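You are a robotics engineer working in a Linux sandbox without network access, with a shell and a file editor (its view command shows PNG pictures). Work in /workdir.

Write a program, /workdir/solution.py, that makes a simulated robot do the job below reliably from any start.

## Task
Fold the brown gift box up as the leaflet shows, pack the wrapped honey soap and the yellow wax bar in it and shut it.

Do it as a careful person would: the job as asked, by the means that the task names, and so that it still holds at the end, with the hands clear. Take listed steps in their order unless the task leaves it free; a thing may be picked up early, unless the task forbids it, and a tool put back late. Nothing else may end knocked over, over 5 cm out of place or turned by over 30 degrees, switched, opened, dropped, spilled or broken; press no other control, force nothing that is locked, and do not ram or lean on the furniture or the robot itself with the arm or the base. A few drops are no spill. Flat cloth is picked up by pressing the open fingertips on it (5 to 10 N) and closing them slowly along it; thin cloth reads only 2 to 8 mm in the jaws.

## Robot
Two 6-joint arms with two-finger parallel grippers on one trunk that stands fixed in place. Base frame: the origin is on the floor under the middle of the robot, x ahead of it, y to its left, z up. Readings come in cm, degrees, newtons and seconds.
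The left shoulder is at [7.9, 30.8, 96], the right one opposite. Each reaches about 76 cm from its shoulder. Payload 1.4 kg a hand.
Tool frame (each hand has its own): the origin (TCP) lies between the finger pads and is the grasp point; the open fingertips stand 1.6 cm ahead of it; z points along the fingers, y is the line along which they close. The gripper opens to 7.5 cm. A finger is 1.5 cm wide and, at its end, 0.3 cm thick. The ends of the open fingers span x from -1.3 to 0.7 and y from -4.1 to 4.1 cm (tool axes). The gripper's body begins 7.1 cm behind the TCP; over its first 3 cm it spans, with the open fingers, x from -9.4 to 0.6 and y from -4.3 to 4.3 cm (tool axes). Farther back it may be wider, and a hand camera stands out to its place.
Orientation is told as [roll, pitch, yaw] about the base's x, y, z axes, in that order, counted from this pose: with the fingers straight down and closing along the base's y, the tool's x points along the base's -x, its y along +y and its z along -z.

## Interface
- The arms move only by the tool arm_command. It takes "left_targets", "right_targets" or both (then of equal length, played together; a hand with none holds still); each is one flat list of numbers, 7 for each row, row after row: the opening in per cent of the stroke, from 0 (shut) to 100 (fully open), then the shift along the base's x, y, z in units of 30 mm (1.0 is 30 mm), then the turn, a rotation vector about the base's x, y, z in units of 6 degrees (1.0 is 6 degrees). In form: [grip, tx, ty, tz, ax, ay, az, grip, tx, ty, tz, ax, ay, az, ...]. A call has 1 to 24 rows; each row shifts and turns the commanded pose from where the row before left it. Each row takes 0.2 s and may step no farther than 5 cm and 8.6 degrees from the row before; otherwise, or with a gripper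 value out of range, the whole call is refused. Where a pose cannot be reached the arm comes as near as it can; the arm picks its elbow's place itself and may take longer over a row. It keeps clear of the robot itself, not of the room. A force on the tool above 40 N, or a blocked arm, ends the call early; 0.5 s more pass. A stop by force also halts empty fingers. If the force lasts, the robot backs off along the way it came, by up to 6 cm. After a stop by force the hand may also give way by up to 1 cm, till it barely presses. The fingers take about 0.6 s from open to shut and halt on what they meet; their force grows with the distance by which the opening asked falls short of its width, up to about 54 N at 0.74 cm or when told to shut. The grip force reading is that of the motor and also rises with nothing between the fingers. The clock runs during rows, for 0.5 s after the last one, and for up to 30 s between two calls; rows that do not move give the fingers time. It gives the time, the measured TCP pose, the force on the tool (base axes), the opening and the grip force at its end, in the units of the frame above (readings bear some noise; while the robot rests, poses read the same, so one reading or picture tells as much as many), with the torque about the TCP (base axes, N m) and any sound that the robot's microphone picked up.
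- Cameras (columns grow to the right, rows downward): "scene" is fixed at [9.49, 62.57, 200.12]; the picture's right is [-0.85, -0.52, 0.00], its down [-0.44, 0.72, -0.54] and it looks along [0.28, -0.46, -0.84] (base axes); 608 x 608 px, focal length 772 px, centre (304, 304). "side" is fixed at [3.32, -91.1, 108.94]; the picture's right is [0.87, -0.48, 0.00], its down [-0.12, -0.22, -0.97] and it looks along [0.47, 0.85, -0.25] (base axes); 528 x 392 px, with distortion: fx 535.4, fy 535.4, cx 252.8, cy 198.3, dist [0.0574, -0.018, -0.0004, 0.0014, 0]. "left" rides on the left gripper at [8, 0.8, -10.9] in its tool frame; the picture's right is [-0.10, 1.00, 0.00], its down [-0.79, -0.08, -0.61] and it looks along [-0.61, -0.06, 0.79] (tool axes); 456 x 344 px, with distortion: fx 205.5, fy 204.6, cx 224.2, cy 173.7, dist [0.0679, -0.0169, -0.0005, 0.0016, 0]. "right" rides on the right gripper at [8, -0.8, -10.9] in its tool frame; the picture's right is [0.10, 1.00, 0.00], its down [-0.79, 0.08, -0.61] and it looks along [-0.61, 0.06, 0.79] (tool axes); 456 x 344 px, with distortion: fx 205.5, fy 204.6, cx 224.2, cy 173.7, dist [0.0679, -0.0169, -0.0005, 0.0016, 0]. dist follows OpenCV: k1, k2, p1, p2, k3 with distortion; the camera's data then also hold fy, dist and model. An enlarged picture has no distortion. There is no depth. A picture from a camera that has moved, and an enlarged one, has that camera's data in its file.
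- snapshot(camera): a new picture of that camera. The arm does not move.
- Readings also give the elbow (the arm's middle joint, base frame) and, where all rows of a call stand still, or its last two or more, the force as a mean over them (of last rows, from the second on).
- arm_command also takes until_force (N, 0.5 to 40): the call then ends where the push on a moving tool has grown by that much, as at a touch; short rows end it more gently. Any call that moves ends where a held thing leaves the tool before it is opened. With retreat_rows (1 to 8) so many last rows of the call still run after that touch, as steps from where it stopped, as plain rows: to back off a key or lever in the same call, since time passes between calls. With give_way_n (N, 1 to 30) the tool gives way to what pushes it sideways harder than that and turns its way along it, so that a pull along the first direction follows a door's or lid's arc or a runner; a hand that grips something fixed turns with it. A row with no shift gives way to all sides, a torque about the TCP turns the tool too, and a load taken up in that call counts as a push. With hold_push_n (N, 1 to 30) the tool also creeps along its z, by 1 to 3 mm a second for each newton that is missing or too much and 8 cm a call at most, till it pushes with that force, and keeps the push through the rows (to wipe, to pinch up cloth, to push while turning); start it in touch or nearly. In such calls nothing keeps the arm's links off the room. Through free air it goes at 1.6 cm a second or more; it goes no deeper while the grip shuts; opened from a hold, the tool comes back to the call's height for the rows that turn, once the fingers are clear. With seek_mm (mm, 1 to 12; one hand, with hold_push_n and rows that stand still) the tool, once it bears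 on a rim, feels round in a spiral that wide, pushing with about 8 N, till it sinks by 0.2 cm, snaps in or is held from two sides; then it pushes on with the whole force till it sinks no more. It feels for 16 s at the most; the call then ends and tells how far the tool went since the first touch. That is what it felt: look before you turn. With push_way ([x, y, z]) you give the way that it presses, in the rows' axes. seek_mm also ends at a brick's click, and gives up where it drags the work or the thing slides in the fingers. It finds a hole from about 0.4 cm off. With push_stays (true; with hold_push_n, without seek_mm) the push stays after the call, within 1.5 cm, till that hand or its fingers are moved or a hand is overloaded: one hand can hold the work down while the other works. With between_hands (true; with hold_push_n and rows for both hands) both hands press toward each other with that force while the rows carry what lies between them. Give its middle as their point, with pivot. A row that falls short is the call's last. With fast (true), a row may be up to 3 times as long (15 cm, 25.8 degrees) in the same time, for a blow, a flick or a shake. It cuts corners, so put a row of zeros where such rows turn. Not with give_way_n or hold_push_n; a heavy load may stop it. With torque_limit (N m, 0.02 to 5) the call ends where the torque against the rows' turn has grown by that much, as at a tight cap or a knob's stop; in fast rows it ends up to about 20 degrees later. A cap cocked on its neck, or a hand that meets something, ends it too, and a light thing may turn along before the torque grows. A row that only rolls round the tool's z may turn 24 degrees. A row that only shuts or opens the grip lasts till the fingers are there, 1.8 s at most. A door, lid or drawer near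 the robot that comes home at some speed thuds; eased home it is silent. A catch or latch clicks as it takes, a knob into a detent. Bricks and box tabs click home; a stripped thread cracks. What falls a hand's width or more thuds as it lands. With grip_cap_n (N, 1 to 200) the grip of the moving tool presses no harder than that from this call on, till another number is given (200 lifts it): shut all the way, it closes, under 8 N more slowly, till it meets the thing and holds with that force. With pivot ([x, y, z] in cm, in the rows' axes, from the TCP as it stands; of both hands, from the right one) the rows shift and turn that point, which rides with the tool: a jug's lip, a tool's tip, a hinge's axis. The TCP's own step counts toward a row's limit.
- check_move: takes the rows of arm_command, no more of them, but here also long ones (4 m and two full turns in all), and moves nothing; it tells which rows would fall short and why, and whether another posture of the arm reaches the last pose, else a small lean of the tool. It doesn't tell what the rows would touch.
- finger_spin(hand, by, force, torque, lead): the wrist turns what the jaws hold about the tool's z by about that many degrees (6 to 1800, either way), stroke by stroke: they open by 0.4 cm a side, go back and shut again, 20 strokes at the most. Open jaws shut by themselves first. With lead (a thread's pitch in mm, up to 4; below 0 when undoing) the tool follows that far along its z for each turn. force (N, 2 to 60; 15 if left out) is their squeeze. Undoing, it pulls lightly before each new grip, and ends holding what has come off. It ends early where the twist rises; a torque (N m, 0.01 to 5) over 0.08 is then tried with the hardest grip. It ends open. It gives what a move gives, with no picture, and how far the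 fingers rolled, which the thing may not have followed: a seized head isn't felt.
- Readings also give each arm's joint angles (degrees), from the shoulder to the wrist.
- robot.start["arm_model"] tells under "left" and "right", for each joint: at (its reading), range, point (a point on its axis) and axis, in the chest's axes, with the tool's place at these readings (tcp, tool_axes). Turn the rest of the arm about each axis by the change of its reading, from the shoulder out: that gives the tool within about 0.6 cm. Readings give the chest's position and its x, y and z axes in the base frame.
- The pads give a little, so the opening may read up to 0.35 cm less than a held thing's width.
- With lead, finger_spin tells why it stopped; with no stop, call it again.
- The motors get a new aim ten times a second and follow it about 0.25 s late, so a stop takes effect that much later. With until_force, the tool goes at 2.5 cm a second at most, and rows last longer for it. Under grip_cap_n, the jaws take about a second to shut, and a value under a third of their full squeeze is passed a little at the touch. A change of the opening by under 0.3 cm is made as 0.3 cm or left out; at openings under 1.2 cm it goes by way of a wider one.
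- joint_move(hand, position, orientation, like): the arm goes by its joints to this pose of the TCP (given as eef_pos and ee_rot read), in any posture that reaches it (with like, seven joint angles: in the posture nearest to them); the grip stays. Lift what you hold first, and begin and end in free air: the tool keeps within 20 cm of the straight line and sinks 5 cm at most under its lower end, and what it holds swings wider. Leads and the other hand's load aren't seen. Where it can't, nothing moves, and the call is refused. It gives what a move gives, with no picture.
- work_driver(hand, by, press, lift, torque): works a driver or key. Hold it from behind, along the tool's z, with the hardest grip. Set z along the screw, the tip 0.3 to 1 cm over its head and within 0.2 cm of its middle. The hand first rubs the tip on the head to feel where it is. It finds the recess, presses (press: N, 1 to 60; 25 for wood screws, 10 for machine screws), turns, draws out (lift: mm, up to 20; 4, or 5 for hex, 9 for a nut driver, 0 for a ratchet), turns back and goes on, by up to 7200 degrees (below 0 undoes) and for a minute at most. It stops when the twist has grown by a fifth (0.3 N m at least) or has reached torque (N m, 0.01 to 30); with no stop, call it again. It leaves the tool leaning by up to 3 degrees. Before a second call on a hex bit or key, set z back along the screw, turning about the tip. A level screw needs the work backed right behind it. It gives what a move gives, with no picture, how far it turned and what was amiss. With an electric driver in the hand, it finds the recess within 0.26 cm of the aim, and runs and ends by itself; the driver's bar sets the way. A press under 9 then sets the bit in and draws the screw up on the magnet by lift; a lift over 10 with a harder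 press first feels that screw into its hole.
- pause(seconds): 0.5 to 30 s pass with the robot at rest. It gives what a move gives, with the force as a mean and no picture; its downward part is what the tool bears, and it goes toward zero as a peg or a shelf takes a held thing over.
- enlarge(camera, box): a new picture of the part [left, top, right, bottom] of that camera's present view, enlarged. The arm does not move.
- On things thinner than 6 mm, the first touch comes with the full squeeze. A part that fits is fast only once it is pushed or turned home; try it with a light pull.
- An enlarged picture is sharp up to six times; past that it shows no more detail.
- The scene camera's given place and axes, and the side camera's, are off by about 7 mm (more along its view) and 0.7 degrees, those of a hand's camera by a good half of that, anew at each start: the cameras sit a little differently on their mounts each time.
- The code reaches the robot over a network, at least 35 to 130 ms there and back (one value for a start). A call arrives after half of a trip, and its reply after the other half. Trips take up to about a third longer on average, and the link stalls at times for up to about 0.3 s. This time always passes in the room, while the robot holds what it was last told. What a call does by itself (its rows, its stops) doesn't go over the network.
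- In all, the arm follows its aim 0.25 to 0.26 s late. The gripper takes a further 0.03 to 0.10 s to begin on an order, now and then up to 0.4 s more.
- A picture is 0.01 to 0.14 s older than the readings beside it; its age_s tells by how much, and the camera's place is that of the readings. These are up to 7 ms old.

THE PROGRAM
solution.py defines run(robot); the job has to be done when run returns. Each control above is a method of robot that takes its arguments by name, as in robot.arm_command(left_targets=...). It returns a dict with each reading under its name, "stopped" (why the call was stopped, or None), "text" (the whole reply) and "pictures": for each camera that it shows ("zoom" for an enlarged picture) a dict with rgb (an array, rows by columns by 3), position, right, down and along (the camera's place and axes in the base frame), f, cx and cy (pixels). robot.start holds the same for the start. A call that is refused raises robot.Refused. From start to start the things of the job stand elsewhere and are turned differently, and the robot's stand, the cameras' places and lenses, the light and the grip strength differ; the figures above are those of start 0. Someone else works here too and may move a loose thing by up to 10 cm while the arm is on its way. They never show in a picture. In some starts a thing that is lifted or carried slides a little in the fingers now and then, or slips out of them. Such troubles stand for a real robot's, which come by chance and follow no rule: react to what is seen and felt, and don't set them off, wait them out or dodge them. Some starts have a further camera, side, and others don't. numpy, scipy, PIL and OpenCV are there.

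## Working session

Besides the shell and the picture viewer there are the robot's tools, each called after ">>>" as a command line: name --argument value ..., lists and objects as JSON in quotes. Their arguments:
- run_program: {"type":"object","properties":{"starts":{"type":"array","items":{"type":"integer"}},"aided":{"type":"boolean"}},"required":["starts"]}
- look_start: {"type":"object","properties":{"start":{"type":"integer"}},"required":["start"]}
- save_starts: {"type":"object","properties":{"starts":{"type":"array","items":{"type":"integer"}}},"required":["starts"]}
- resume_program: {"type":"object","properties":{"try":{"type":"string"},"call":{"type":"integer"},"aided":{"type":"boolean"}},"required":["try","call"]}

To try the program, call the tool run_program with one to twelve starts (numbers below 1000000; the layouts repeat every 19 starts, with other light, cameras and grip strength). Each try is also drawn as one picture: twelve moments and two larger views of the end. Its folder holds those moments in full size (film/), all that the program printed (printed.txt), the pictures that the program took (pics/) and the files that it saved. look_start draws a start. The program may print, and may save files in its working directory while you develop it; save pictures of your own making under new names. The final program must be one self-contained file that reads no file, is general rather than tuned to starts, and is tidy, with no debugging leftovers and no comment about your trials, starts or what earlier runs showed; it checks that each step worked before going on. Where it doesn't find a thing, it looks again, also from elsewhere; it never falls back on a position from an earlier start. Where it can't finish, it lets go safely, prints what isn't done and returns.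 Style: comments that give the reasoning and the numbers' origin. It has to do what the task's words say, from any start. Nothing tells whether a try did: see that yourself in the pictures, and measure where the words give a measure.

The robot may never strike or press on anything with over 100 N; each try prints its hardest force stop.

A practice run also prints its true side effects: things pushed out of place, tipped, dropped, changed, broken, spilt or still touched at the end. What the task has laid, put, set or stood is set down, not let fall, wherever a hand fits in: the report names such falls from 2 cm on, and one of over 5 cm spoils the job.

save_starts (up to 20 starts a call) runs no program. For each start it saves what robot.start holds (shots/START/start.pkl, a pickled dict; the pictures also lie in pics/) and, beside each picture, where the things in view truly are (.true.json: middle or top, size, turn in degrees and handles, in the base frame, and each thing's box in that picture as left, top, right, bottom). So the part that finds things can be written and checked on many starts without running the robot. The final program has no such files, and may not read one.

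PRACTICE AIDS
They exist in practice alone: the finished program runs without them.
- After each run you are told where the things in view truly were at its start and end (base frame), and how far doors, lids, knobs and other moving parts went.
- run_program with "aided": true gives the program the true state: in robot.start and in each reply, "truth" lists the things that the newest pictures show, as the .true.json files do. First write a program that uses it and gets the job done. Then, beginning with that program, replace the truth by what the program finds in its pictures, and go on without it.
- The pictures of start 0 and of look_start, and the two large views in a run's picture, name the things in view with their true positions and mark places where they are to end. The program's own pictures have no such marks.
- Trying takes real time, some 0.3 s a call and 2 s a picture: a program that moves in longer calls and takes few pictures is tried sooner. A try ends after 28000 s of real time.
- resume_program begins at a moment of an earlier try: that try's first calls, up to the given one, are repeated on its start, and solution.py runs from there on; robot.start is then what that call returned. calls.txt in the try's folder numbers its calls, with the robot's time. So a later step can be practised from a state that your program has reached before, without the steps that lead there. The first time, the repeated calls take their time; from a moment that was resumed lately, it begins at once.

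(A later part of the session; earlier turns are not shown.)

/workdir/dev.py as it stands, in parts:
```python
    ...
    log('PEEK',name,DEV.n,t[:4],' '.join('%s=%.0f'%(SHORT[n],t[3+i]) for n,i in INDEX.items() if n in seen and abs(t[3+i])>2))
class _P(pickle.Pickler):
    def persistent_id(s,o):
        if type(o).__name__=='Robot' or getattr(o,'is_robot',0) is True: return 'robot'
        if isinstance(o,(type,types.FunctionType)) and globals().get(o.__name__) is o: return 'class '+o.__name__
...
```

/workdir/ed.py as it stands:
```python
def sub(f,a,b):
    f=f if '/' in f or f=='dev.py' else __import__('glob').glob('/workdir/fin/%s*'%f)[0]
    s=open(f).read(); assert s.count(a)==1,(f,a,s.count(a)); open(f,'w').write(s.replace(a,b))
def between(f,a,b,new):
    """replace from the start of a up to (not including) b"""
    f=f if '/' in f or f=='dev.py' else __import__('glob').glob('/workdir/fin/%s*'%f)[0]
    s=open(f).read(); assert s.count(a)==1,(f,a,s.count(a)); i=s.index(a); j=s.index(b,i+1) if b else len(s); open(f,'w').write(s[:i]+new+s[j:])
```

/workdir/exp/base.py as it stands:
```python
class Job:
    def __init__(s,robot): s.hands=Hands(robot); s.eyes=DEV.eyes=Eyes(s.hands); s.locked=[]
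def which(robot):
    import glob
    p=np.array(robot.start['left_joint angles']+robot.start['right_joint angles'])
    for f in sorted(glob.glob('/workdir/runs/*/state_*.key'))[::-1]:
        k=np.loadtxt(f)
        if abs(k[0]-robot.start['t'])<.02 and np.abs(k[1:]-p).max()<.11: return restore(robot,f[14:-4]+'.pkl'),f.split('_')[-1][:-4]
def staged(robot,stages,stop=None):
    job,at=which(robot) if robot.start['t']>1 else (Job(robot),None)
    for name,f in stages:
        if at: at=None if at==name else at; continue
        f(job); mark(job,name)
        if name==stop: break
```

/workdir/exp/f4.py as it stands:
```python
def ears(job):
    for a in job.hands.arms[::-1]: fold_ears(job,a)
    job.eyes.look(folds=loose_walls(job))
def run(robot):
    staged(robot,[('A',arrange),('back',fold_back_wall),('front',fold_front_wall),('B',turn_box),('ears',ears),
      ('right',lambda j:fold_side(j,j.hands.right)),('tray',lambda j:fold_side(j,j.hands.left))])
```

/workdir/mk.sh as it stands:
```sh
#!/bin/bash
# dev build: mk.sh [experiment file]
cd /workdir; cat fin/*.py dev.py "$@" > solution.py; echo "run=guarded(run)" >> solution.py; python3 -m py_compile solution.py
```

>>> run_program --starts '[1,5,11,4]' --aided true

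```text
start 1: the program ran to its end; ended at 182 s after 155 calls; force stops 0; side effects: none; picture: runs/070_start1/film.png
truly, at the start (base frame, cm): brown gift box middle [35.6, -8.9, 74.1], turned -98.0 degrees; wrapped honey soap middle [48.4, 18.2, 75.0], turned 131.0 degrees; brown gift box inside top [36.0, -9.0, 74.3], turned -98.0 degrees; yellow wax bar middle [48.1, -35.0, 74.8], turned -161.0 degrees; brown gift box right inner wall middle [33.0, -28.2, 74.1], turned to 0.0 degrees (shut 90.0, open 0.0); brown gift box left inner wall middle [38.2, 10.3, 74.1], turned to 0.0 degrees (shut 90.0, open 0.0); brown gift box right wall top middle [33.4, -24.8, 74.1], turned to 0.0 degrees (shut 90.0, open 0.0); brown gift box left wall top middle [37.7, 6.9, 74.1], turned to 0.0 degrees (shut 90.0, open 0.0); brown gift box right outer wall middle [33.9, -21.3, 74.1], turned to -0.0 degrees (shut 90.0, open 0.0); brown gift box left front ear middle [28.8, 3.5, 74.1], turned to -0.0 degrees (shut 90.0, open 0.0); brown gift box right front ear middle [25.7, -19.1, 74.1], turned to -0.0 degrees (shut 90.0, open 0.0); brown gift box right back ear middle [42.4, -21.3, 74.1], turned to 0.0 degrees (shut 90.0, open 0.0); brown gift box left outer wall middle [37.3, 3.5, 74.1], turned to -0.0 degrees (shut 90.0, open 0.0)
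truly, at the end (base frame, cm): brown gift box middle [32.0, -0.7, 74.2], turned 178.0 degrees; wrapped honey soap middle [39.9, 38.4, 75.0], turned 179.0 degrees; brown gift box inside top [32.0, -1.1, 74.3], turned 178.0 degrees; yellow wax bar middle [39.8, -38.9, 74.8], turned -180.0 degrees; brown gift box tuck flap middle [31.1, -25.7, 74.1], turned to 0.0 degrees (shut 90.0, open 0.0); brown gift box lid middle [31.4, -17.7, 74.2], turned to 0.0 degrees (shut 90.0, open 0.0); brown gift box left lid wing middle [41.9, -18.1, 74.2], turned to 0.2 degrees (shut 90.0, open 0.0); brown gift box right lid wing middle [20.9, -17.3, 74.2], turned to 0.2 degrees (shut 90.0, open 0.0); brown gift box back wall middle [31.7, -9.3, 74.2], turned to -0.0 degrees (shut 90.0, open 0.0); brown gift box front wall middle [32.4, 7.8, 74.2], turned to 0.0 degrees (shut 90.0, open 0.0); brown gift box left back ear middle [43.1, -9.6, 74.2], turned to 0.3 degrees (shut 90.0, open 0.0); brown gift box left front ear middle [43.7, 7.2, 74.2], turned to 0.0 degrees (shut 90.0, open 0.0); brown gift box right front ear middle [21.0, 8.1, 74.2], turned to 0.1 degrees (shut 90.0, open 0.0); brown gift box right back ear middle [20.3, -8.7, 74.2], turned to 0.2 degrees (shut 90.0, open 0.0); brown gift box left outer wall middle [44.5, -1.2, 74.2], turned to 0.0 degrees (shut 90.0, open 0.0); brown gift box left wall top middle [48.0, -1.4, 74.2], turned to 0.5 degrees (shut 90.0, open 0.0)
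truly, parts that move: brown gift box right inner wall turns from 90 (shut) to 0 (open) degrees: 0 at the start, 0 to 0 on the way, -0 at the end; brown gift box left inner wall turns from 90 (shut) to 0 (open) degrees: 0 at the start, 0 to 0 on the way, 0 at the end; brown gift box right wall top turns from 90 (shut) to 0 (open) degrees: 0 at the start, -0.1 to 0 on the way, -0.1 at the end; brown gift box left wall top turns from 90 (shut) to 0 (open) degrees: 0 at the start, 0 to 1 on the way, 0.5 at the end; brown gift box right outer wall turns from 90 (shut) to 0 (open) degrees: -0 at the start, -0 to -0 on the way, -0 at the end; brown gift box left front ear turns from 90 (shut) to 0 (open) degrees: -0 at the start, -0.1 to 0.1 on the way, 0 at the end; brown gift box right front ear turns from 90 (shut) to 0 (open) degrees: -0 at the start, -0 to 0.1 on the way, 0.1 at the end; brown gift box right back ear turns from 90 (shut) to 0 (open) degrees: 0 at the start, 0 to 0.2 on the way, 0.2 at the end

start 5: the program ran to its end; ended at 187 s after 163 calls; force stops 0; side effects: none; picture: runs/070_start5/film.png
truly, at the start (base frame, cm): brown gift box middle [55.5, 0.4, 74.1], turned 64.0 degrees; wrapped honey soap middle [54.9, 22.2, 75.0], turned 21.0 degrees; brown gift box inside top [55.1, 0.5, 74.3], turned 64.0 degrees; yellow wax bar middle [42.7, -31.6, 74.8], turned 129.0 degrees; brown gift box left lid wing middle [35.6, -1.7, 74.1], turned to 0.0 degrees (shut 90.0, open 0.0); brown gift box left back ear middle [42.9, -6.2, 74.1], turned to 0.0 degrees (shut 90.0, open 0.0); brown gift box left inner wall middle [47.0, -17.1, 74.1], turned to 0.0 degrees (shut 90.0, open 0.0); brown gift box left wall top middle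 [48.5, -14.0, 74.1], turned to 0.0 degrees (shut 90.0, open 0.0); brown gift box left outer wall middle [50.0, -10.9, 74.1], turned to -0.0 degrees (shut 90.0, open 0.0); brown gift box lid middle [40.2, 7.8, 74.1], turned to -0.0 degrees (shut 90.0, open 0.0); brown gift box back wall middle [47.8, 4.1, 74.1], turned to -0.0 degrees (shut 90.0, open 0.0); brown gift box tuck flap middle [33.0, 11.3, 74.1], turned to -0.0 degrees (shut 90.0, open 0.0); brown gift box left front ear middle [58.1, -13.5, 74.1], turned to -0.0 degrees (shut 90.0, open 0.0); brown gift box right lid wing middle [44.8, 17.2, 74.1], turned to 0.0 degrees (shut 90.0, open 0.0); brown gift box front wall middle [63.1, -3.3, 74.1], turned to 0.0 degrees (shut 90.0, open 0.0); brown gift box right back ear middle [52.9, 14.3, 74.1], turned to 0.0 degrees (shut 90.0, open 0.0)
truly, at the end (base frame, cm): brown gift box middle [34.1, -0.2, 74.2], turned 6.0 degrees; wrapped honey soap middle [39.6, 38.8, 75.0], turned -3.0 degrees; brown gift box inside top [34.0, 0.2, 74.3], turned 6.0 degrees; yellow wax bar middle [39.9, -38.7, 74.8], turned -180.0 degrees; brown gift box tuck flap middle [31.7, 24.6, 74.2], turned to -0.0 degrees (shut 90.0, open 0.0); brown gift box lid middle [32.4, 16.7, 74.2], turned to 0.0 degrees (shut 90.0, open 0.0); brown gift box right lid wing middle [42.9, 17.7, 74.2], turned to 0.1 degrees (shut 90.0, open 0.0); brown gift box left lid wing middle [22.0, 15.7, 74.2], turned to 0.1 degrees (shut 90.0, open 0.0); brown gift box front wall middle [34.9, -8.7, 74.1], turned to 0.0 degrees (shut 90.0, open 0.0); brown gift box back wall middle [33.2, 8.3, 74.2], turned to -0.0 degrees (shut 90.0, open 0.0); brown gift box left front ear middle [23.6, -9.7, 74.2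], turned to 0.1 degrees (shut 90.0, open 0.0); brown gift box right back ear middle [44.6, 9.3, 74.2], turned to 0.2 degrees (shut 90.0, open 0.0); brown gift box right front ear middle [46.2, -7.5, 74.2], turned to 0.0 degrees (shut 90.0, open 0.0); brown gift box left back ear middle [21.9, 7.1, 74.2], turned to 0.1 degrees (shut 90.0, open 0.0); brown gift box left outer wall middle [21.6, -1.4, 74.1], turned to -0.5 degrees (shut 90.0, open 0.0); brown gift box right outer wall middle [46.5, 1.0, 74.2], turned to 0.0 degrees (shut 90.0, open 0.0)
truly, parts that move: brown gift box left lid wing turns from 90 (shut) to 0 (open) degrees: 0 at the start, 0 to 0.1 on the way, 0.1 at the end; brown gift box left back ear turns from 90 (shut) to 0 (open) degrees: 0 at the start, 0 to 0.1 on the way, 0.1 at the end; brown gift box left inner wall turns from 90 (shut) to 0 (open) degrees: 0 at the start, 0 to 0 on the way, 0 at the end; brown gift box left wall top turns from 90 (shut) to 0 (open) degrees: 0 at the start, 0 to 0 on the way, 0 at the end; brown gift box left outer wall turns from 90 (shut) to 0 (open) degrees: -0 at the start, -0.5 to -0 on the way, -0.5 at the end; brown gift box lid turns from 90 (shut) to 0 (open) degrees: -0 at the start, -0 to -0 on the way, 0 at the end; brown gift box back wall turns from 90 (shut) to 0 (open) degrees: -0 at the start, -0 to -0 on the way, -0 at the end; brown gift box tuck flap turns from 90 (shut) to 0 (open) degrees: -0 at the start, -0 to -0 on the way, -0 at the end

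start 11: the program ran to its end; ended at 201 s after 168 calls; force stops 0; side effects: none; picture: runs/070_start11/film.png
truly, at the start (base frame, cm): brown gift box middle [48.9, 9.2, 74.1], turned 172.0 degrees; wrapped honey soap middle [34.1, 23.1, 75.0], turned -101.0 degrees; brown gift box inside top [48.8, 8.8, 74.3], turned 172.0 degrees; yellow wax bar middle [34.7, -20.4, 74.8], turned -13.0 degrees; brown gift box right lid wing middle [36.2, -6.2, 74.1], turned to 0.0 degrees (shut 90.0, open 0.0); brown gift box right back ear middle [36.5, 2.4, 74.1], turned to 0.0 degrees (shut 90.0, open 0.0); brown gift box tuck flap middle [45.5, -15.5, 74.1], turned to -0.0 degrees (shut 90.0, open 0.0); brown gift box lid middle [46.6, -7.6, 74.1], turned to -0.0 degrees (shut 90.0, open 0.0); brown gift box back wall middle [47.7, 0.7, 74.1], turned to -0.0 degrees (shut 90.0, open 0.0); brown gift box right front ear middle [38.7, 19.1, 74.1], turned to -0.0 degrees (shut 90.0, open 0.0); brown gift box right wall top middle [33.0, 11.4, 74.1], turned to 0.0 degrees (shut 90.0, open 0.0); brown gift box right outer wall middle [36.5, 10.9, 74.1], turned to -0.0 degrees (shut 90.0, open 0.0); brown gift box right inner wall middle [29.6, 11.8, 74.1], turned to 0.0 degrees (shut 90.0, open 0.0); brown gift box left lid wing middle [57.0, -9.0, 74.1], turned to 0.0 degrees (shut 90.0, open 0.0); brown gift box front wall middle [50.0, 17.7, 74.1], turned to 0.0 degrees (shut 90.0, open 0.0); brown gift box left back ear middle [59.0, -0.6, 74.1], turned to 0.0 degrees (shut 90.0, open 0.0)
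truly, at the end (base frame, cm): brown gift box middle [35.4, -0.5, 74.2], turned 174.0 degrees; wrapped honey soap middle [41.6, 37.9, 75.0], turned 178.0 degrees; brown gift box inside top [35.4, -0.9, 74.3], turned 174.0 degrees; yellow wax bar middle [40.5, -39.6, 74.8], turned 0.0 degrees; brown gift box tuck flap middle [32.8, -25.3, 74.2], turned to -0.0 degrees (shut 90.0, open 0.0); brown gift box lid middle [33.6, -17.3, 74.2], turned to -0.0 degrees (shut 90.0, open 0.0); brown gift box left lid wing middle [44.1, -18.5, 74.2], turned to 0.1 degrees (shut 90.0, open 0.0); brown gift box right lid wing middle [23.2, -16.2, 74.2], turned to 0.2 degrees (shut 90.0, open 0.0); brown gift box front wall middle [36.3, 8.0, 74.2], turned to 0.0 degrees (shut 90.0, open 0.0); brown gift box back wall middle [34.5, -9.0, 74.2], turned to 0.0 degrees (shut 90.0, open 0.0); brown gift box right front ear middle [25.0, 9.1, 74.2], turned to 0.2 degrees (shut 90.0, open 0.0); brown gift box left back ear middle [45.8, -10.1, 74.2], turned to 0.1 degrees (shut 90.0, open 0.0); brown gift box left front ear middle [47.6, 6.7, 74.1], turned to 0.0 degrees (shut 90.0, open 0.0); brown gift box right back ear middle [23.2, -7.6, 74.2], turned to 0.1 degrees (shut 90.0, open 0.0); brown gift box right outer wall middle [23.0, 0.8, 74.1], turned to -0.1 degrees (shut 90.0, open 0.0); brown gift box left outer wall middle [47.9, -1.8, 74.2], turned to 0.0 degrees (shut 90.0, open 0.0)
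truly, parts that move: brown gift box right lid wing turns from 90 (shut) to 0 (open) degrees: 0 at the start, 0 to 0.2 on the way, 0.2 at the end; brown gift box right back ear turns from 90 (shut) to 0 (open) degrees: 0 at the start, 0 to 0.1 on the way, 0.1 at the end; brown gift box tuck flap turns from 90 (shut) to 0 (open) degrees: -0 at the start, -0.1 to -0 on the way, -0 at the end; brown gift box lid turns from 90 (shut) to 0 (open) degrees: -0 at the start, -0 to -0 on the way, -0 at the end; brown gift box back wall turns from 90 (shut) to 0 (open) degrees: -0 at the start, -0 to -0 on the way, 0 at the end; brown gift box right front ear turns from 90 (shut) to 0 (open) degrees: -0 at the start, -0 to 0.2 on the way, 0.2 at the end; brown gift box right wall top turns from 90 (shut) to 0 (open) degrees: 0 at the start, -0.1 to 0 on the way, -0.1 at the end; brown gift box right outer wall turns from 90 (shut) to 0 (open) degrees: -0 at the start, -0.1 to -0 on the way, -0.1 at the end

start 4: the program ran to its end; ended at 181 s after 157 calls; force stops 0; side effects: none; picture: runs/070_start4/film.png
truly, at the start (base frame, cm): brown gift box middle [31.4, -1.7, 74.1], turned -27.0 degrees; wrapped honey soap middle [25.0, 23.5, 75.0], turned 52.0 degrees; brown gift box inside top [31.6, -1.3, 74.3], turned -27.0 degrees; yellow wax bar middle [23.0, -34.6, 74.8], turned 115.0 degrees; brown gift box back wall middle [35.2, 6.0, 74.1], turned to -0.0 degrees (shut 90.0, open 0.0); brown gift box left back ear middle [25.0, 10.9, 74.1], turned to 0.0 degrees (shut 90.0, open 0.0); brown gift box left lid wing middle [29.6, 18.2, 74.1], turned to 0.0 degrees (shut 90.0, open 0.0); brown gift box lid middle [39.0, 13.5, 74.1], turned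 to -0.0 degrees (shut 90.0, open 0.0); brown gift box left outer wall middle [20.2, 3.9, 74.1], turned to -0.0 degrees (shut 90.0, open 0.0); brown gift box tuck flap middle [42.6, 20.7, 74.1], turned to -0.0 degrees (shut 90.0, open 0.0); brown gift box left wall top middle [17.1, 5.5, 74.1], turned to -0.0 degrees (shut 90.0, open 0.0); brown gift box right front ear middle [37.8, -14.3, 74.1], turned to -0.0 degrees (shut 90.0, open 0.0); brown gift box right lid wing middle [48.4, 8.8, 74.1], turned to 0.0 degrees (shut 90.0, open 0.0); brown gift box right back ear middle [45.3, 0.8, 74.1], turned to 0.0 degrees (shut 90.0, open 0.0); brown gift box left inner wall middle [14.0, 7.0, 74.1], turned to 0.0 degrees (shut 90.0, open 0.0); brown gift box front wall middle [27.6, -9.3, 74.1], turned to 0.0 degrees (shut 90.0, open 0.0)
truly, at the end (base frame, cm): brown gift box middle [33.2, -0.8, 74.2], turned 4.0 degrees; wrapped honey soap middle [40.6, 38.5, 75.0], turned -1.0 degrees; brown gift box inside top [33.2, -0.4, 74.3], turned 4.0 degrees; yellow wax bar middle [39.9, -39.5, 74.8], turned 179.0 degrees; brown gift box tuck flap middle [31.4, 24.1, 74.1], turned to -0.0 degrees (shut 90.0, open 0.0); brown gift box lid middle [32.0, 16.1, 74.2], turned to -0.0 degrees (shut 90.0, open 0.0); brown gift box right lid wing middle [42.5, 16.9, 74.2], turned to 0.1 degrees (shut 90.0, open 0.0); brown gift box left lid wing middle [21.5, 15.4, 74.2], turned to 0.1 degrees (shut 90.0, open 0.0); brown gift box front wall middle [33.9, -9.3, 74.1], turned to 0.0 degrees (shut 90.0, open 0.0); brown gift box back wall middle [32.6, 7.8, 74.2], turned to -0.0 degrees (shut 90.0, open 0.0); brown gift box right back ear middle [44.0, 8.5, 74.2], turned to 0.1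 degrees (shut 90.0, open 0.0); brown gift box left front ear middle [22.5, -10.0, 74.2], turned to 0.1 degrees (shut 90.0, open 0.0); leaflet middle [66.9, -24.8, 87.3], turned -80.0 degrees; brown gift box right front ear middle [45.2, -8.3, 74.2], turned to 0.3 degrees (shut 90.0, open 0.0); brown gift box left back ear middle [21.3, 6.8, 74.2], turned to 0.2 degrees (shut 90.0, open 0.0); brown gift box right outer wall middle [45.7, 0.2, 74.2], turned to 0.0 degrees (shut 90.0, open 0.0)
truly, parts that move: brown gift box back wall turns from 90 (shut) to 0 (open) degrees: -0 at the start, -0 to -0 on the way, -0 at the end; brown gift box left back ear turns from 90 (shut) to 0 (open) degrees: 0 at the start, 0 to 0.2 on the way, 0.2 at the end; brown gift box left lid wing turns from 90 (shut) to 0 (open) degrees: 0 at the start, 0 to 0.1 on the way, 0.1 at the end; brown gift box lid turns from 90 (shut) to 0 (open) degrees: -0 at the start, -0 to -0 on the way, -0 at the end; brown gift box left outer wall turns from 90 (shut) to 0 (open) degrees: -0 at the start, -0 to -0 on the way, 0 at the end; brown gift box tuck flap turns from 90 (shut) to 0 (open) degrees: -0 at the start, -0 to -0 on the way, -0 at the end; brown gift box left wall top turns from 90 (shut) to 0 (open) degrees: -0 at the start, -0 to -0 on the way, -0 at the end; brown gift box right front ear turns from 90 (shut) to 0 (open) degrees: -0 at the start, -0 to 0.3 on the way, 0.3 at the end
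```

```bash
cd /workdir; grep -v '^ *File\|\^\^\^' runs/070_start1/log.txt | tail -8| cut -c1-170
```

```text
    try: f(robot)
    staged(robot,[('A',arrange),('back',fold_back_wall),('front',fold_front_wall),('B',turn_box),('ears',ears),
      ('right',lambda j:fold_side(j,j.hands.right)),('tray',lambda j:fold_side(j,j.hands.left))])
    f(job); mark(job,name)
    with open('state_%s.pkl'%name,'wb') as f: _P(f).dump((job,DEV.n,DEV.k,DEV.truth))
AttributeError: Can't get local object 'Eyes.shoot.<locals>.locate'

END calls 155 cpu 9
```

```bash
cd /workdir; python3 - <<'EOF'
from ed import *
sub('dev.py',"        if type(o).__name__=='Robot'","        if isinstance(o,Picture): return 'class NOPIC'\n        if type(o).__name__=='Robot'")
sub('dev.py',"class _P(","NOPIC=None\nclass _P(")
EOF
./mk.sh exp/base.py exp/f4.py; for r in 060 063; do d=$(ls -d runs/${r}_* | head -1); echo $d; sed -n '/^def run/,$p' $d/solution.py | head -20; done; cut -c1-210 runs/063_*/log.txt | tail -40
```

```text
runs/060_start15
def run(robot):
    b=restore(robot,'059_start15/state_packed.pkl')
    try:
        for a,o in ((b.R,b.L),(b.L,b.R)):
            M=pinch_front(b,o,89); b.move(o,[To(force=-14*Z),about(ap(M,TIP),b.B[:3,0],-4)@M]); sense(b,o.h); wing(b,a)
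            if a is b.L: b.mark('wings'); b.move(o,[M]); tuck(b,a)
            park(b,a); b.move(o,[M]); unpinch(b,o); park(b,o); sense(b)
        b.peek('flaps'); b.mark('flaps'); shut(b,b.L,b.R); park(b,b.L); park(b,b.R); b.call('pause',seconds=20); b.peek('end')
    finally: b.save()
runs/063_start1
def run(robot):
    b=Bot(robot); rng=np.random.default_rng(1)
    try:
        park(b,b.L); park(b,b.R); sense(b); B=b.B; S=np.concatenate([s[0] for s in SAMPLES.values()])
        b.zoom('scene','scene',B[:3,3],40)
        for a in (b.L,b.R):
            s=a.side; n=0
            b.move(a,[To(gap=0)])
            while n<34:
                R=rot(X,-s*rng.uniform(0,65))@rot(Y,-rng.uniform(-8,35))@rot(Z,-s*rng.uniform(-50,110))@DOWN
                M=at([rng.uniform(28,48),s*rng.uniform(-5,36),rng.uniform(82,90)],R); C=M@a.eye
                if C[0,3]<22 or C[2,3]<82 or ap(M,[-9.4,0,-7])[0]<21 or ap(M,[-9.4,0,-7])[2]<80: continue
                q=projM(b.cams[a.h],C,ap(B,S))
                if ((q[:,0]>0)&(q[:,0]<456)&(q[:,1]>0)&(q[:,1]<230)).mean()<.3: continue
                path=[blend(a.goal,M,t) for t in np.linspace(0,1,7)[1:]]
                if not reaches(a,path,4) or not b.free(a,path): continue
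                try: b.move(a,[M])
                except (Stopped,Unreachable) as e: log('stop',repr(e)); continue
                b.snap('%s%d'%(a.h,n),a.h,[0,0,456,344]); n+=1
            for j,(y,lean) in enumerate(((0,25),(4,50))):cut: 'runs/063_*/log.txt': No such file or directory
```

>>> run_program --starts '[1,5,4]' --aided true

```text
start 1: the program ran to its end; ended at 746 s after 432 calls; force stops 0; side effects: none; picture: runs/071_start1/film.png
truly, at the start (base frame, cm): brown gift box middle [35.6, -8.9, 74.1], turned -98.0 degrees; wrapped honey soap middle [48.4, 18.2, 75.0], turned 131.0 degrees; brown gift box inside top [36.0, -9.0, 74.3], turned -98.0 degrees; yellow wax bar middle [48.1, -35.0, 74.8], turned -161.0 degrees; brown gift box right inner wall middle [33.0, -28.2, 74.1], turned to 0.0 degrees (shut 90.0, open 0.0); brown gift box left inner wall middle [38.2, 10.3, 74.1], turned to 0.0 degrees (shut 90.0, open 0.0); brown gift box right wall top middle [33.4, -24.8, 74.1], turned to 0.0 degrees (shut 90.0, open 0.0); brown gift box left wall top middle [37.7, 6.9, 74.1], turned to 0.0 degrees (shut 90.0, open 0.0); brown gift box right outer wall middle [33.9, -21.3, 74.1], turned to -0.0 degrees (shut 90.0, open 0.0); brown gift box left front ear middle [28.8, 3.5, 74.1], turned to -0.0 degrees (shut 90.0, open 0.0); brown gift box right front ear middle [25.7, -19.1, 74.1], turned to -0.0 degrees (shut 90.0, open 0.0); brown gift box right back ear middle [42.4, -21.3, 74.1], turned to 0.0 degrees (shut 90.0, open 0.0); brown gift box left outer wall middle [37.3, 3.5, 74.1], turned to -0.0 degrees (shut 90.0, open 0.0)
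truly, at the end (base frame, cm): brown gift box middle [37.9, -0.4, 74.1], turned -90.0 degrees; wrapped honey soap middle [39.9, 38.4, 75.0], turned 179.0 degrees; brown gift box inside top [38.3, -0.5, 74.3], turned -90.0 degrees; yellow wax bar middle [39.9, -39.0, 74.8], turned 179.0 degrees; brown gift box right lid wing middle [43.5, -11.0, 85.7], turned to 1.1 degrees (shut 90.0, open 0.0); brown gift box left lid wing middle [43.7, 10.0, 85.7], turned to 0.3 degrees (shut 90.0, open 0.0); brown gift box right wall top middle [37.8, -9.5, 80.5], turned to 83.0 degrees (shut 90.0, open 0.0); brown gift box left wall top middle [38.0, 8.6, 80.5], turned to 83.4 degrees (shut 90.0, open 0.0); brown gift box right outer wall middle [37.8, -9.8, 77.3], turned to 89.6 degrees (shut 90.0, open 0.0); brown gift box right front ear middle [34.8, -9.4, 77.2], turned to 89.5 degrees (shut 90.0, open 0.0); brown gift box left outer wall middle [38.0, 8.9, 77.3], turned to 89.6 degrees (shut 90.0, open 0.0); brown gift box right inner wall middle [37.9, -9.1, 77.4], turned to 96.3 degrees (shut 90.0, open 0.0); brown gift box left front ear middle [35.0, 8.6, 77.2], turned to 89.5 degrees (shut 90.0, open 0.0); brown gift box right back ear middle [40.9, -9.5, 77.2], turned to 89.5 degrees (shut 90.0, open 0.0); brown gift box left inner wall middle [38.0, 8.2, 77.4], turned to 95.9 degrees (shut 90.0, open 0.0); brown gift box left back ear middle [41.1, 8.5, 77.2], turned to 89.5 degrees (shut 90.0, open 0.0)
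truly, parts that move: brown gift box right inner wall turns from 90 (shut) to 0 (open) degrees: 0 at the start, -0.1 to 110.8 on the way, 96.3 at the end; brown gift box left inner wall turns from 90 (shut) to 0 (open) degrees: 0 at the start, -0.1 to 107.6 on the way, 95.9 at the end; brown gift box right wall top turns from 90 (shut) to 0 (open) degrees: 0 at the start, -0.1 to 90.8 on the way, 83 at the end; brown gift box left wall top turns from 90 (shut) to 0 (open) degrees: 0 at the start, 0 to 99.1 on the way, 83.4 at the end; brown gift box right outer wall turns from 90 (shut) to 0 (open) degrees: -0 at the start, -0.2 to 90.4 on the way, 89.6 at the end; brown gift box left front ear turns from 90 (shut) to 0 (open) degrees: -0 at the start, -6.3 to 145.2 on the way, 89.5 at the end; brown gift box right front ear turns from 90 (shut) to 0 (open) degrees: -0 at the start, -6.3 to 150.2 on the way, 89.5 at the end; brown gift box right back ear turns from 90 (shut) to 0 (open) degrees: 0 at the start, -11.8 to 141 on the way, 89.5 at the end

start 5: the program ran to its end; ended at 754 s after 450 calls; force stops 0; side effects: none; picture: runs/071_start5/film.png
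truly, at the start (base frame, cm): brown gift box middle [55.5, 0.4, 74.1], turned 64.0 degrees; wrapped honey soap middle [54.9, 22.2, 75.0], turned 21.0 degrees; brown gift box inside top [55.1, 0.5, 74.3], turned 64.0 degrees; yellow wax bar middle [42.7, -31.6, 74.8], turned 129.0 degrees; brown gift box left lid wing middle [35.6, -1.7, 74.1], turned to 0.0 degrees (shut 90.0, open 0.0); brown gift box left back ear middle [42.9, -6.2, 74.1], turned to 0.0 degrees (shut 90.0, open 0.0); brown gift box left inner wall middle [47.0, -17.1, 74.1], turned to 0.0 degrees (shut 90.0, open 0.0); brown gift box left wall top middle [48.5, -14.0, 74.1], turned to 0.0 degrees (shut 90.0, open 0.0); brown gift box left outer wall middle [50.0, -10.9, 74.1], turned to -0.0 degrees (shut 90.0, open 0.0); brown gift box lid middle [40.2, 7.8, 74.1], turned to -0.0 degrees (shut 90.0, open 0.0); brown gift box back wall middle [47.8, 4.1, 74.1], turned to -0.0 degrees (shut 90.0, open 0.0); brown gift box tuck flap middle [33.0, 11.3, 74.1], turned to -0.0 degrees (shut 90.0, open 0.0); brown gift box left front ear middle [58.1, -13.5, 74.1], turned to -0.0 degrees (shut 90.0, open 0.0); brown gift box right lid wing middle [44.8, 17.2, 74.1], turned to 0.0 degrees (shut 90.0, open 0.0); brown gift box front wall middle [63.1, -3.3, 74.1], turned to 0.0 degrees (shut 90.0, open 0.0); brown gift box right back ear middle [52.9, 14.3, 74.1], turned to 0.0 degrees (shut 90.0, open 0.0)
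truly, at the end (base frame, cm): brown gift box middle [37.3, 0.3, 74.1], turned -88.0 degrees; wrapped honey soap middle [39.2, 38.6, 75.0], turned 1.0 degrees; brown gift box inside top [37.7, 0.3, 74.3], turned -88.0 degrees; yellow wax bar middle [39.9, -38.7, 74.8], turned 180.0 degrees; brown gift box left lid wing middle [43.5, 11.0, 85.7], turned to 0.1 degrees (shut 90.0, open 0.0); brown gift box right lid wing middle [44.1, -10.1, 85.7], turned to 1.4 degrees (shut 90.0, open 0.0); brown gift box left wall top middle [37.1, 9.3, 80.6], turned to 69.4 degrees (shut 90.0, open 0.0); brown gift box right wall top middle [37.6, -8.8, 80.6], turned to 73.4 degrees (shut 90.0, open 0.0); brown gift box left outer wall middle [37.1, 9.6, 77.3], turned to 89.8 degrees (shut 90.0, open 0.0); brown gift box left front ear middle [33.9, 9.2, 77.3], turned to 89.5 degrees (shut 90.0, open 0.0); brown gift box right outer wall middle [37.6, -9.1, 77.3], turned to 89.7 degrees (shut 90.0, open 0.0); brown gift box right front ear middle [34.4, -8.8, 77.3], turned to 89.5 degrees (shut 90.0, open 0.0); brown gift box left inner wall middle [37.1, 8.9, 77.6], turned to 109.1 degrees (shut 90.0, open 0.0); brown gift box left back ear middle [40.4, 9.4, 77.4], turned to 89.5 degrees (shut 90.0, open 0.0); brown gift box right inner wall middle [37.6, -8.4, 77.5], turned to 105.7 degrees (shut 90.0, open 0.0); brown gift box right back ear middle [40.9, -8.7, 77.4], turned to 89.5 degrees (shut 90.0, open 0.0)
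truly, parts that move: brown gift box left lid wing turns from 90 (shut) to 0 (open) degrees: 0 at the start, 0 to 0.1 on the way, 0.1 at the end; brown gift box left back ear turns from 90 (shut) to 0 (open) degrees: 0 at the start, -9.9 to 141.4 on the way, 89.5 at the end; brown gift box left inner wall turns from 90 (shut) to 0 (open) degrees: 0 at the start, 0 to 110.9 on the way, 109.1 at the end; brown gift box left wall top turns from 90 (shut) to 0 (open) degrees: 0 at the start, 0 to 91.2 on the way, 69.4 at the end; brown gift box left outer wall turns from 90 (shut) to 0 (open) degrees: -0 at the start, -0.6 to 90.4 on the way, 89.8 at the end; brown gift box lid turns from 90 (shut) to 0 (open) degrees: -0 at the start, -1 to 12.4 on the way, 0.9 at the end; brown gift box back wall turns from 90 (shut) to 0 (open) degrees: -0 at the start, -0 to 139.7 on the way, 84.1 at the end; brown gift box tuck flap turns from 90 (shut) to 0 (open) degrees: -0 at the start, -0 to 43.2 on the way, 18.9 at the end

start 4: the program ran to its end; ended at 762 s after 438 calls; force stops 0; side effects: none; picture: runs/071_start4/film.png
truly, at the start (base frame, cm): brown gift box middle [31.4, -1.7, 74.1], turned -27.0 degrees; wrapped honey soap middle [25.0, 23.5, 75.0], turned 52.0 degrees; brown gift box inside top [31.6, -1.3, 74.3], turned -27.0 degrees; yellow wax bar middle [23.0, -34.6, 74.8], turned 115.0 degrees; brown gift box back wall middle [35.2, 6.0, 74.1], turned to -0.0 degrees (shut 90.0, open 0.0); brown gift box left back ear middle [25.0, 10.9, 74.1], turned to 0.0 degrees (shut 90.0, open 0.0); brown gift box left lid wing middle [29.6, 18.2, 74.1], turned to 0.0 degrees (shut 90.0, open 0.0); brown gift box lid middle [39.0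, 13.5, 74.1], turned to -0.0 degrees (shut 90.0, open 0.0); brown gift box left outer wall middle [20.2, 3.9, 74.1], turned to -0.0 degrees (shut 90.0, open 0.0); brown gift box tuck flap middle [42.6, 20.7, 74.1], turned to -0.0 degrees (shut 90.0, open 0.0); brown gift box left wall top middle [17.1, 5.5, 74.1], turned to -0.0 degrees (shut 90.0, open 0.0); brown gift box right front ear middle [37.8, -14.3, 74.1], turned to -0.0 degrees (shut 90.0, open 0.0); brown gift box right lid wing middle [48.4, 8.8, 74.1], turned to 0.0 degrees (shut 90.0, open 0.0); brown gift box right back ear middle [45.3, 0.8, 74.1], turned to 0.0 degrees (shut 90.0, open 0.0); brown gift box left inner wall middle [14.0, 7.0, 74.1], turned to 0.0 degrees (shut 90.0, open 0.0); brown gift box front wall middle [27.6, -9.3, 74.1], turned to 0.0 degrees (shut 90.0, open 0.0)
truly, at the end (base frame, cm): brown gift box middle [37.2, -0.3, 74.1], turned -90.0 degrees; wrapped honey soap middle [40.4, 38.4, 75.0], turned 0.0 degrees; brown gift box inside top [37.6, -0.3, 74.3], turned -90.0 degrees; yellow wax bar middle [40.1, -39.4, 74.8], turned 179.0 degrees; brown gift box left lid wing middle [43.1, 10.2, 85.7], turned to 0.2 degrees (shut 90.0, open 0.0); brown gift box right lid wing middle [43.1, -10.8, 85.7], turned to 1.3 degrees (shut 90.0, open 0.0); brown gift box left wall top middle [37.2, 8.7, 80.5], turned to 82.2 degrees (shut 90.0, open 0.0); brown gift box right wall top middle [37.2, -9.3, 80.6], turned to 73.0 degrees (shut 90.0, open 0.0); brown gift box left outer wall middle [37.2, 9.0, 77.3], turned to 89.6 degrees (shut 90.0, open 0.0); brown gift box left front ear middle [34.0, 8.7, 77.3], turned to 89.5 degrees (shut 90.0, open 0.0); brown gift box right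 outer wall middle [37.2, -9.7, 77.3], turned to 89.8 degrees (shut 90.0, open 0.0); brown gift box right front ear middle [34.0, -9.3, 77.3], turned to 89.5 degrees (shut 90.0, open 0.0); brown gift box left inner wall middle [37.2, 8.3, 77.4], turned to 97.1 degrees (shut 90.0, open 0.0); brown gift box left back ear middle [40.3, 8.7, 77.3], turned to 89.5 degrees (shut 90.0, open 0.0); brown gift box right inner wall middle [37.2, -9.0, 77.6], turned to 106.1 degrees (shut 90.0, open 0.0); brown gift box right back ear middle [40.4, -9.3, 77.3], turned to 89.5 degrees (shut 90.0, open 0.0)
truly, parts that move: brown gift box back wall turns from 90 (shut) to 0 (open) degrees: -0 at the start, -0.1 to 138.3 on the way, 87.1 at the end; brown gift box left back ear turns from 90 (shut) to 0 (open) degrees: 0 at the start, -6.9 to 140.7 on the way, 89.5 at the end; brown gift box left lid wing turns from 90 (shut) to 0 (open) degrees: 0 at the start, 0 to 0.4 on the way, 0.2 at the end; brown gift box lid turns from 90 (shut) to 0 (open) degrees: -0 at the start, -1 to 12.7 on the way, -0.1 at the end; brown gift box left outer wall turns from 90 (shut) to 0 (open) degrees: -0 at the start, -0 to 90.4 on the way, 89.6 at the end; brown gift box tuck flap turns from 90 (shut) to 0 (open) degrees: -0 at the start, -0 to 51.6 on the way, 22.8 at the end; brown gift box left wall top turns from 90 (shut) to 0 (open) degrees: -0 at the start, -0 to 88.6 on the way, 82.2 at the end; brown gift box right front ear turns from 90 (shut) to 0 (open) degrees: -0 at the start, -2.6 to 147.8 on the way, 89.5 at the end
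```

```bash
cd /workdir; for s in 1 5 4; do echo == $s; sed -n '/MARK B/,$p' runs/071_start$s/log.txt | grep -v '^ *File\|\^\^\^' | sed 's/ (err[^)]*)//' | cut -c1-150 | grep -v "^fit.*ea=[0-9\[]*\]*$"; done
```

```text
== 1
MARK B call 254 t 407.20 cpu 15
ear swing 10
ear swing 30
ear swing 10
ear swing 30
fit71 c317 lrs q0.94/487 box 37.7 -0.0 -90 front=77 back=72
MARK ears call 317 t 583.60 cpu 21
fit72 c331 lrs q0.92/371 box 38.1 0.5 -90 front=86[87] back=73[73] Rou=3[4]
fit73 c338 lrs q0.92/401 box 38.1 0.4 -90 front=88[87] back=73[73] Rou=39
fit74 c345 lrs q0.95/397 box 38.1 0.3 -90 front=88[87] back=83[83]
  lag 349 r 5.9 -3.0 10.0 | 0.6 -0.0 -0.3
PEEK die 358 37.8 0.1 -90.0 0.0 front=87 back=84 Rfrea=90 Rbaea=91 Rou=90 Rto=91 Rin=72 Lfrea=87 Lbaea=83
die gap 1.46
die gap 0.85
  >> 366 heard: click, click
fit75 c377 lrs q0.95/611 box 38.0 0.4 -90
MARK right call 377 t 669.60 cpu 25
fit76 c390 lrs q0.92/398 box 38.1 -0.1 -91 Lou=4[4]
fit77 c397 lrs q0.92/464 box 38.1 -0.1 -91 Lou=38
  lag 402 l -4.5 -3.0 6.8 | 0.7 0.1 0.5
  lag 407 l -7.3 -3.0 2.9 | -0.0 -0.1 -0.8
PEEK die 410 37.9 -0.6 -91.0 0.0 front=90 Rfrea=90 Rbaea=90 Rou=90 Rto=83 Rin=96 Lfrea=90 Lbaea=90 Lou=90 Lto=98 Lin=62
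die gap 1.56
die gap 1.67
die gap 0.85
  >> 421 heard: click, click
fit78 c432 lrs q0.99/615 box 38.2 0.0 -90
MARK tray call 432 t 745.70 cpu 27
END calls 432 cpu 27
== 5
MARK B call 280 t 423.00 cpu 16
ear swing 10
ear swing 30
ear swing 10
ear swing 30
  lag 330 l -6.0 2.4 1.9 | -0.3 -0.6 -0.5
fit80 c343 lrs q0.95/487 box 37.6 0.0 -89 front=77 back=71
MARK ears call 343 t 598.70 cpu 22
fit81 c357 lrs q0.79/411 box 37.8 0.6 -88 front=88[87] back=71[71] Rou=3[4]
fit82 c364 lrs q0.88/438 box 37.8 0.5 -88 front=88[87] back=71[71] Rou=39
fit83 c371 lrs q0.91/443 box 37.8 0.3 -88 front=88[87] back=83[82]
PEEK die 384 37.3 0.5 -88.0 0.0 front=87 back=82 Rfrea=90 Rbaea=90 Rou=90 Rto=72 Rin=91 Lfrea=87 Lbaea=84
die gap 0.84
fit84 c400 lrs q0.98/606 box 37.8 0.6 -88 front=88 back=82 Rbaea=82[90] Rou=91[90] Rto=65[73] Rin=55[106]
MARK right call 400 t 682.70 cpu 28
fit85 c414 lrs q0.88/439 box 38.1 0.3 -89 front=86[88] back=84[82] Rfrea=80[90] Rbaea=79[90] Rto=67[73] Rin=54[106] Lou=4[4]
fit86 c421 lrs q0.92/495 box 38.1 0.3 -89 front=86[87] back=84[82] Rfrea=80[90] Rbaea=78[90] Rto=66[73] Rin=54[106] Lou=38
PEEK die 434 37.5 0.1 -88.0 0.0 front=87 Rfrea=90 Rbaea=90 Rou=90 Rto=73 Rin=106 Lfrea=90 Lbaea=92 Lou=90 Lto=91 Lin=71
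die gap 0.87
fit87 c450 lrs q0.98/645 box 37.7 0.6 -89 front=88 back=82 Rfrea=77[90] Rbaea=78[90] Rto=66[73] Rin=54[106] Lbaea=83[90] Lou=92[90] Lto=67[69] Lin=26[
MARK tray call 450 t 753.50 cpu 32
END calls 450 cpu 32
== 4
MARK B call 266 t 424.00 cpu 16
ear swing 10
ear swing 30
ear swing 5
ear swing 30
fit72 c330 lrs q0.98/490 box 36.8 0.1 -90 front=75 back=71
MARK ears call 330 t 601.30 cpu 22
fit73 c344 lrs q0.91/296 box 37.0 0.9 -89 front=85[87] back=72[71] Rou=2[4]
fit74 c351 lrs q0.88/334 box 37.0 0.6 -89 front=87[86] back=72[71] Rou=40
fit75 c358 lrs q0.92/358 box 37.0 0.6 -89 front=87[86] back=82[81]
PEEK die 371 37.1 0.3 -89.0 0.0 front=86 back=82 Rfrea=89 Rbaea=89 Rou=89 Rto=72 Rin=90 Lfrea=87 Lbaea=84
die gap 0.84
fit76 c387 lrs q0.98/574 box 36.9 0.7 -89 front=87 back=82 Rbaea=83[90] Rou=91[90] Rto=66[73] Rin=58[106]
MARK right call 387 t 687.40 cpu 27
fit77 c401 lrs q0.93/414 box 37.1 0.2 -90 front=86[88] back=83[82] Rbaea=79[90] Rin=56[106] Lou=4[4]
fit78 c408 lrs q0.90/469 box 37.1 0.2 -90 front=86[87] back=82[82] Rbaea=78[90] Rin=54[106] Lou=38
PEEK die 421 37.2 -0.4 -90.0 0.0 front=87 Rfrea=90 Rbaea=90 Rou=90 Rto=73 Rin=106 Lfrea=90 Lbaea=93 Lou=90 Lto=89 Lin=74
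  >> 422 stopped in row 1 (left hand): the held thing left the tool; the commanded pose is now the measured one
die gap 0.84
  >> 427 heard: click, click
fit79 c438 lrs q0.97/580 box 37.0 0.3 -90 Rbaea=76[90] Rin=55[106]
MARK tray call 438 t 761.20 cpu 30
END calls 438 cpu 30
```

```bash
cd /workdir; ls -d runs/06[0-2]*; sed -n '/^def run/,$p' runs/062_*/solution.py | head; cut -c1-260 runs/062_*/log.txt | tail -34; sed -n '/^def cam/,/^def /p' src/lib3.py src/*.py exp/ops.py | head -20
```

```text
runs/060_start15
runs/061_start15
runs/062_start15
def run(robot):
    b=restore(robot,'060_start15/state_flaps.pkl')
    try:
        shut(b,b.L,b.R); park(b,b.L); park(b,b.R); b.call('pause',seconds=20); b.peek('end')
    finally: b.save()
stop r436 tip 1.0 6.1 5.2 lag 0.0 0.0 0.0 (0) F -0 -1 -0 w 0.00 |  | box -0.0 0.0 0.0
fold0 l440 tip -0.1 0.2 19.0 lag 0.1 0.1 0.2 (0) F 2 4 2 w 7.49 | back=91 lid=8 tuck=57 | box -0.0 0.0 0.0 | other lag 0.0 0.0 0.0
fold1 l442 tip -0.1 -0.9 17.8 lag 0.1 0.1 0.2 (1) F 3 3 3 w 7.49 | lid=11 tuck=68 | box -0.0 0.0 0.0 | other lag 0.0 0.0 0.0
fold2 l444 tip -0.2 -0.9 16.7 lag 0.2 -0.1 0.1 (1) F 1 1 7 w 7.49 | tuck=83 | box -0.0 0.0 0.0 | other lag 0.0 0.0 -0.0
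fold3 l446 tip -0.2 -0.3 15.7 lag 0.2 -0.3 0.1 (1) F 1 1 4 w 7.49 | lid=10 tuck=99 | box 0.1 -0.0 0.0 | other lag 0.0 0.0 -0.0
fold4 l448 tip -0.2 0.6 15.1 lag 0.2 -0.8 -0.2 (2) F -0 -0 4 w 4.82 | lid=7 tuck=114 | box 0.1 -0.0 0.0 | other lag 0.0 0.0 -0.0
MARK folded call 448
shut0 l451 tip 0.1 -1.4 13.8 lag -0.1 -0.5 -0.4 (1) F 1 2 5 w 4.19 | lid=17 tuck=115 | box 0.1 -0.0 0.0 | other lag 0.1 0.2 -0.1
shut1 l453 tip 0.1 -2.7 12.4 lag -0.1 -0.4 -0.5 (2) F -1 0 6 w 4.39 | lid=28 | box 0.1 -0.0 0.0 | other lag 0.1 0.2 -0.1
shut2 l455 tip 0.2 -3.5 10.9 lag -0.2 -0.3 -0.6 (1) F -1 1 7 w 4.75 | lid=38 | box 0.1 -0.0 0.0 | other lag 0.1 0.3 -0.1
shut3 l457 tip 0.2 -4.4 9.0 lag -0.2 0.1 0.0 (0) F -1 -1 4 w 5.05 | lid=56 tuck=108 | box 0.1 0.1 0.0 | other lag 0.1 0.1 -0.1
shut4 l459 tip 0.2 -4.6 8.4 lag -0.2 0.1 -0.3 (1) F 0 -2 6 w 5.18 | lid=60 tuck=108 | box 0.1 0.1 0.0 | other lag 0.1 0.1 -0.1
shut5 l461 tip 0.2 -4.7 7.5 lag -0.2 -0.1 -0.1 (0) F 0 -3 5 w 5.25 | lid=66 | box 0.1 0.1 0.0 | other lag 0.1 0.1 -0.1
shut6 l463 tip 0.2 -4.7 6.9 lag -0.2 -0.3 0.2 (1) F 1 -2 5 w 5.25 | lid=72 tuck=106 | box 0.1 0.1 0.0 | other lag 0.1 0.1 -0.1
press0 l466 tip -0.6 -1.8 6.9 lag 0.6 1.4 1.5 (4) F 1 2 6 w 7.49 | front=89 lid=87 tuck=93 | box -0.5 -2.0 1.0 | other lag 0.0 0.1 -0.1
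press1 l468 tip -0.8 -2.8 6.5 lag 0.8 1.3 1.5 (4) F -3 -0 2 w 7.49 | lid=91 tuck=88 | box -0.9 -2.9 1.0 | other lag 0.0 0.1 -0.1
press2 l470 tip -0.8 -2.9 6.5 lag 0.8 0.7 0.8 (3) F 2 2 4 w 7.46 |  | box -0.9 -2.9 1.0 | other lag 0.0 0.1 -0.1
press3 l472 tip -0.9 -2.7 6.4 lag 0.9 0.4 0.1 (2) F 2 -1 11 w 7.46 |  | box -0.9 -2.9 1.0 | other lag 0.0 0.1 -0.1
done l475 tip -0.4 -2.4 13.4 lag 0.4 0.2 0.2 (1) F -1 -1 -1 w 7.46 |  | box -0.6 -2.8 1.0
PEEK end 481  | box -0.6 -2.8 1.0
def cam(b,name,a,box=None,also=None):
    c=b.snap(name,a.h,box); note(b,c); log(tell(b,name,a),'|',state(b),*(['| other lag',r1(b.B[:3,:3].T@b.lag(also)[:3])] if also else []))
def pol(c,a,r): return c[0]+r*np.cos(np.radians(a)),c[1]+r*np.sin(np.radians(a))
def cam_pose(c): return H(np.stack([c['right'],c['down'],c['along']],1),c['position'])
def ortho(M):
def cam(b,name,a,box=None,also=None):
    c=b.snap(name,a.h,box); note(b,c); log(tell(b,name,a),'|',state(b),*(['| other lag',r1(b.B[:3,:3].T@b.lag(also)[:3])] if also else []))
def pol(c,a,r): return c[0]+r*np.cos(np.radians(a)),c[1]+r*np.sin(np.radians(a))
```

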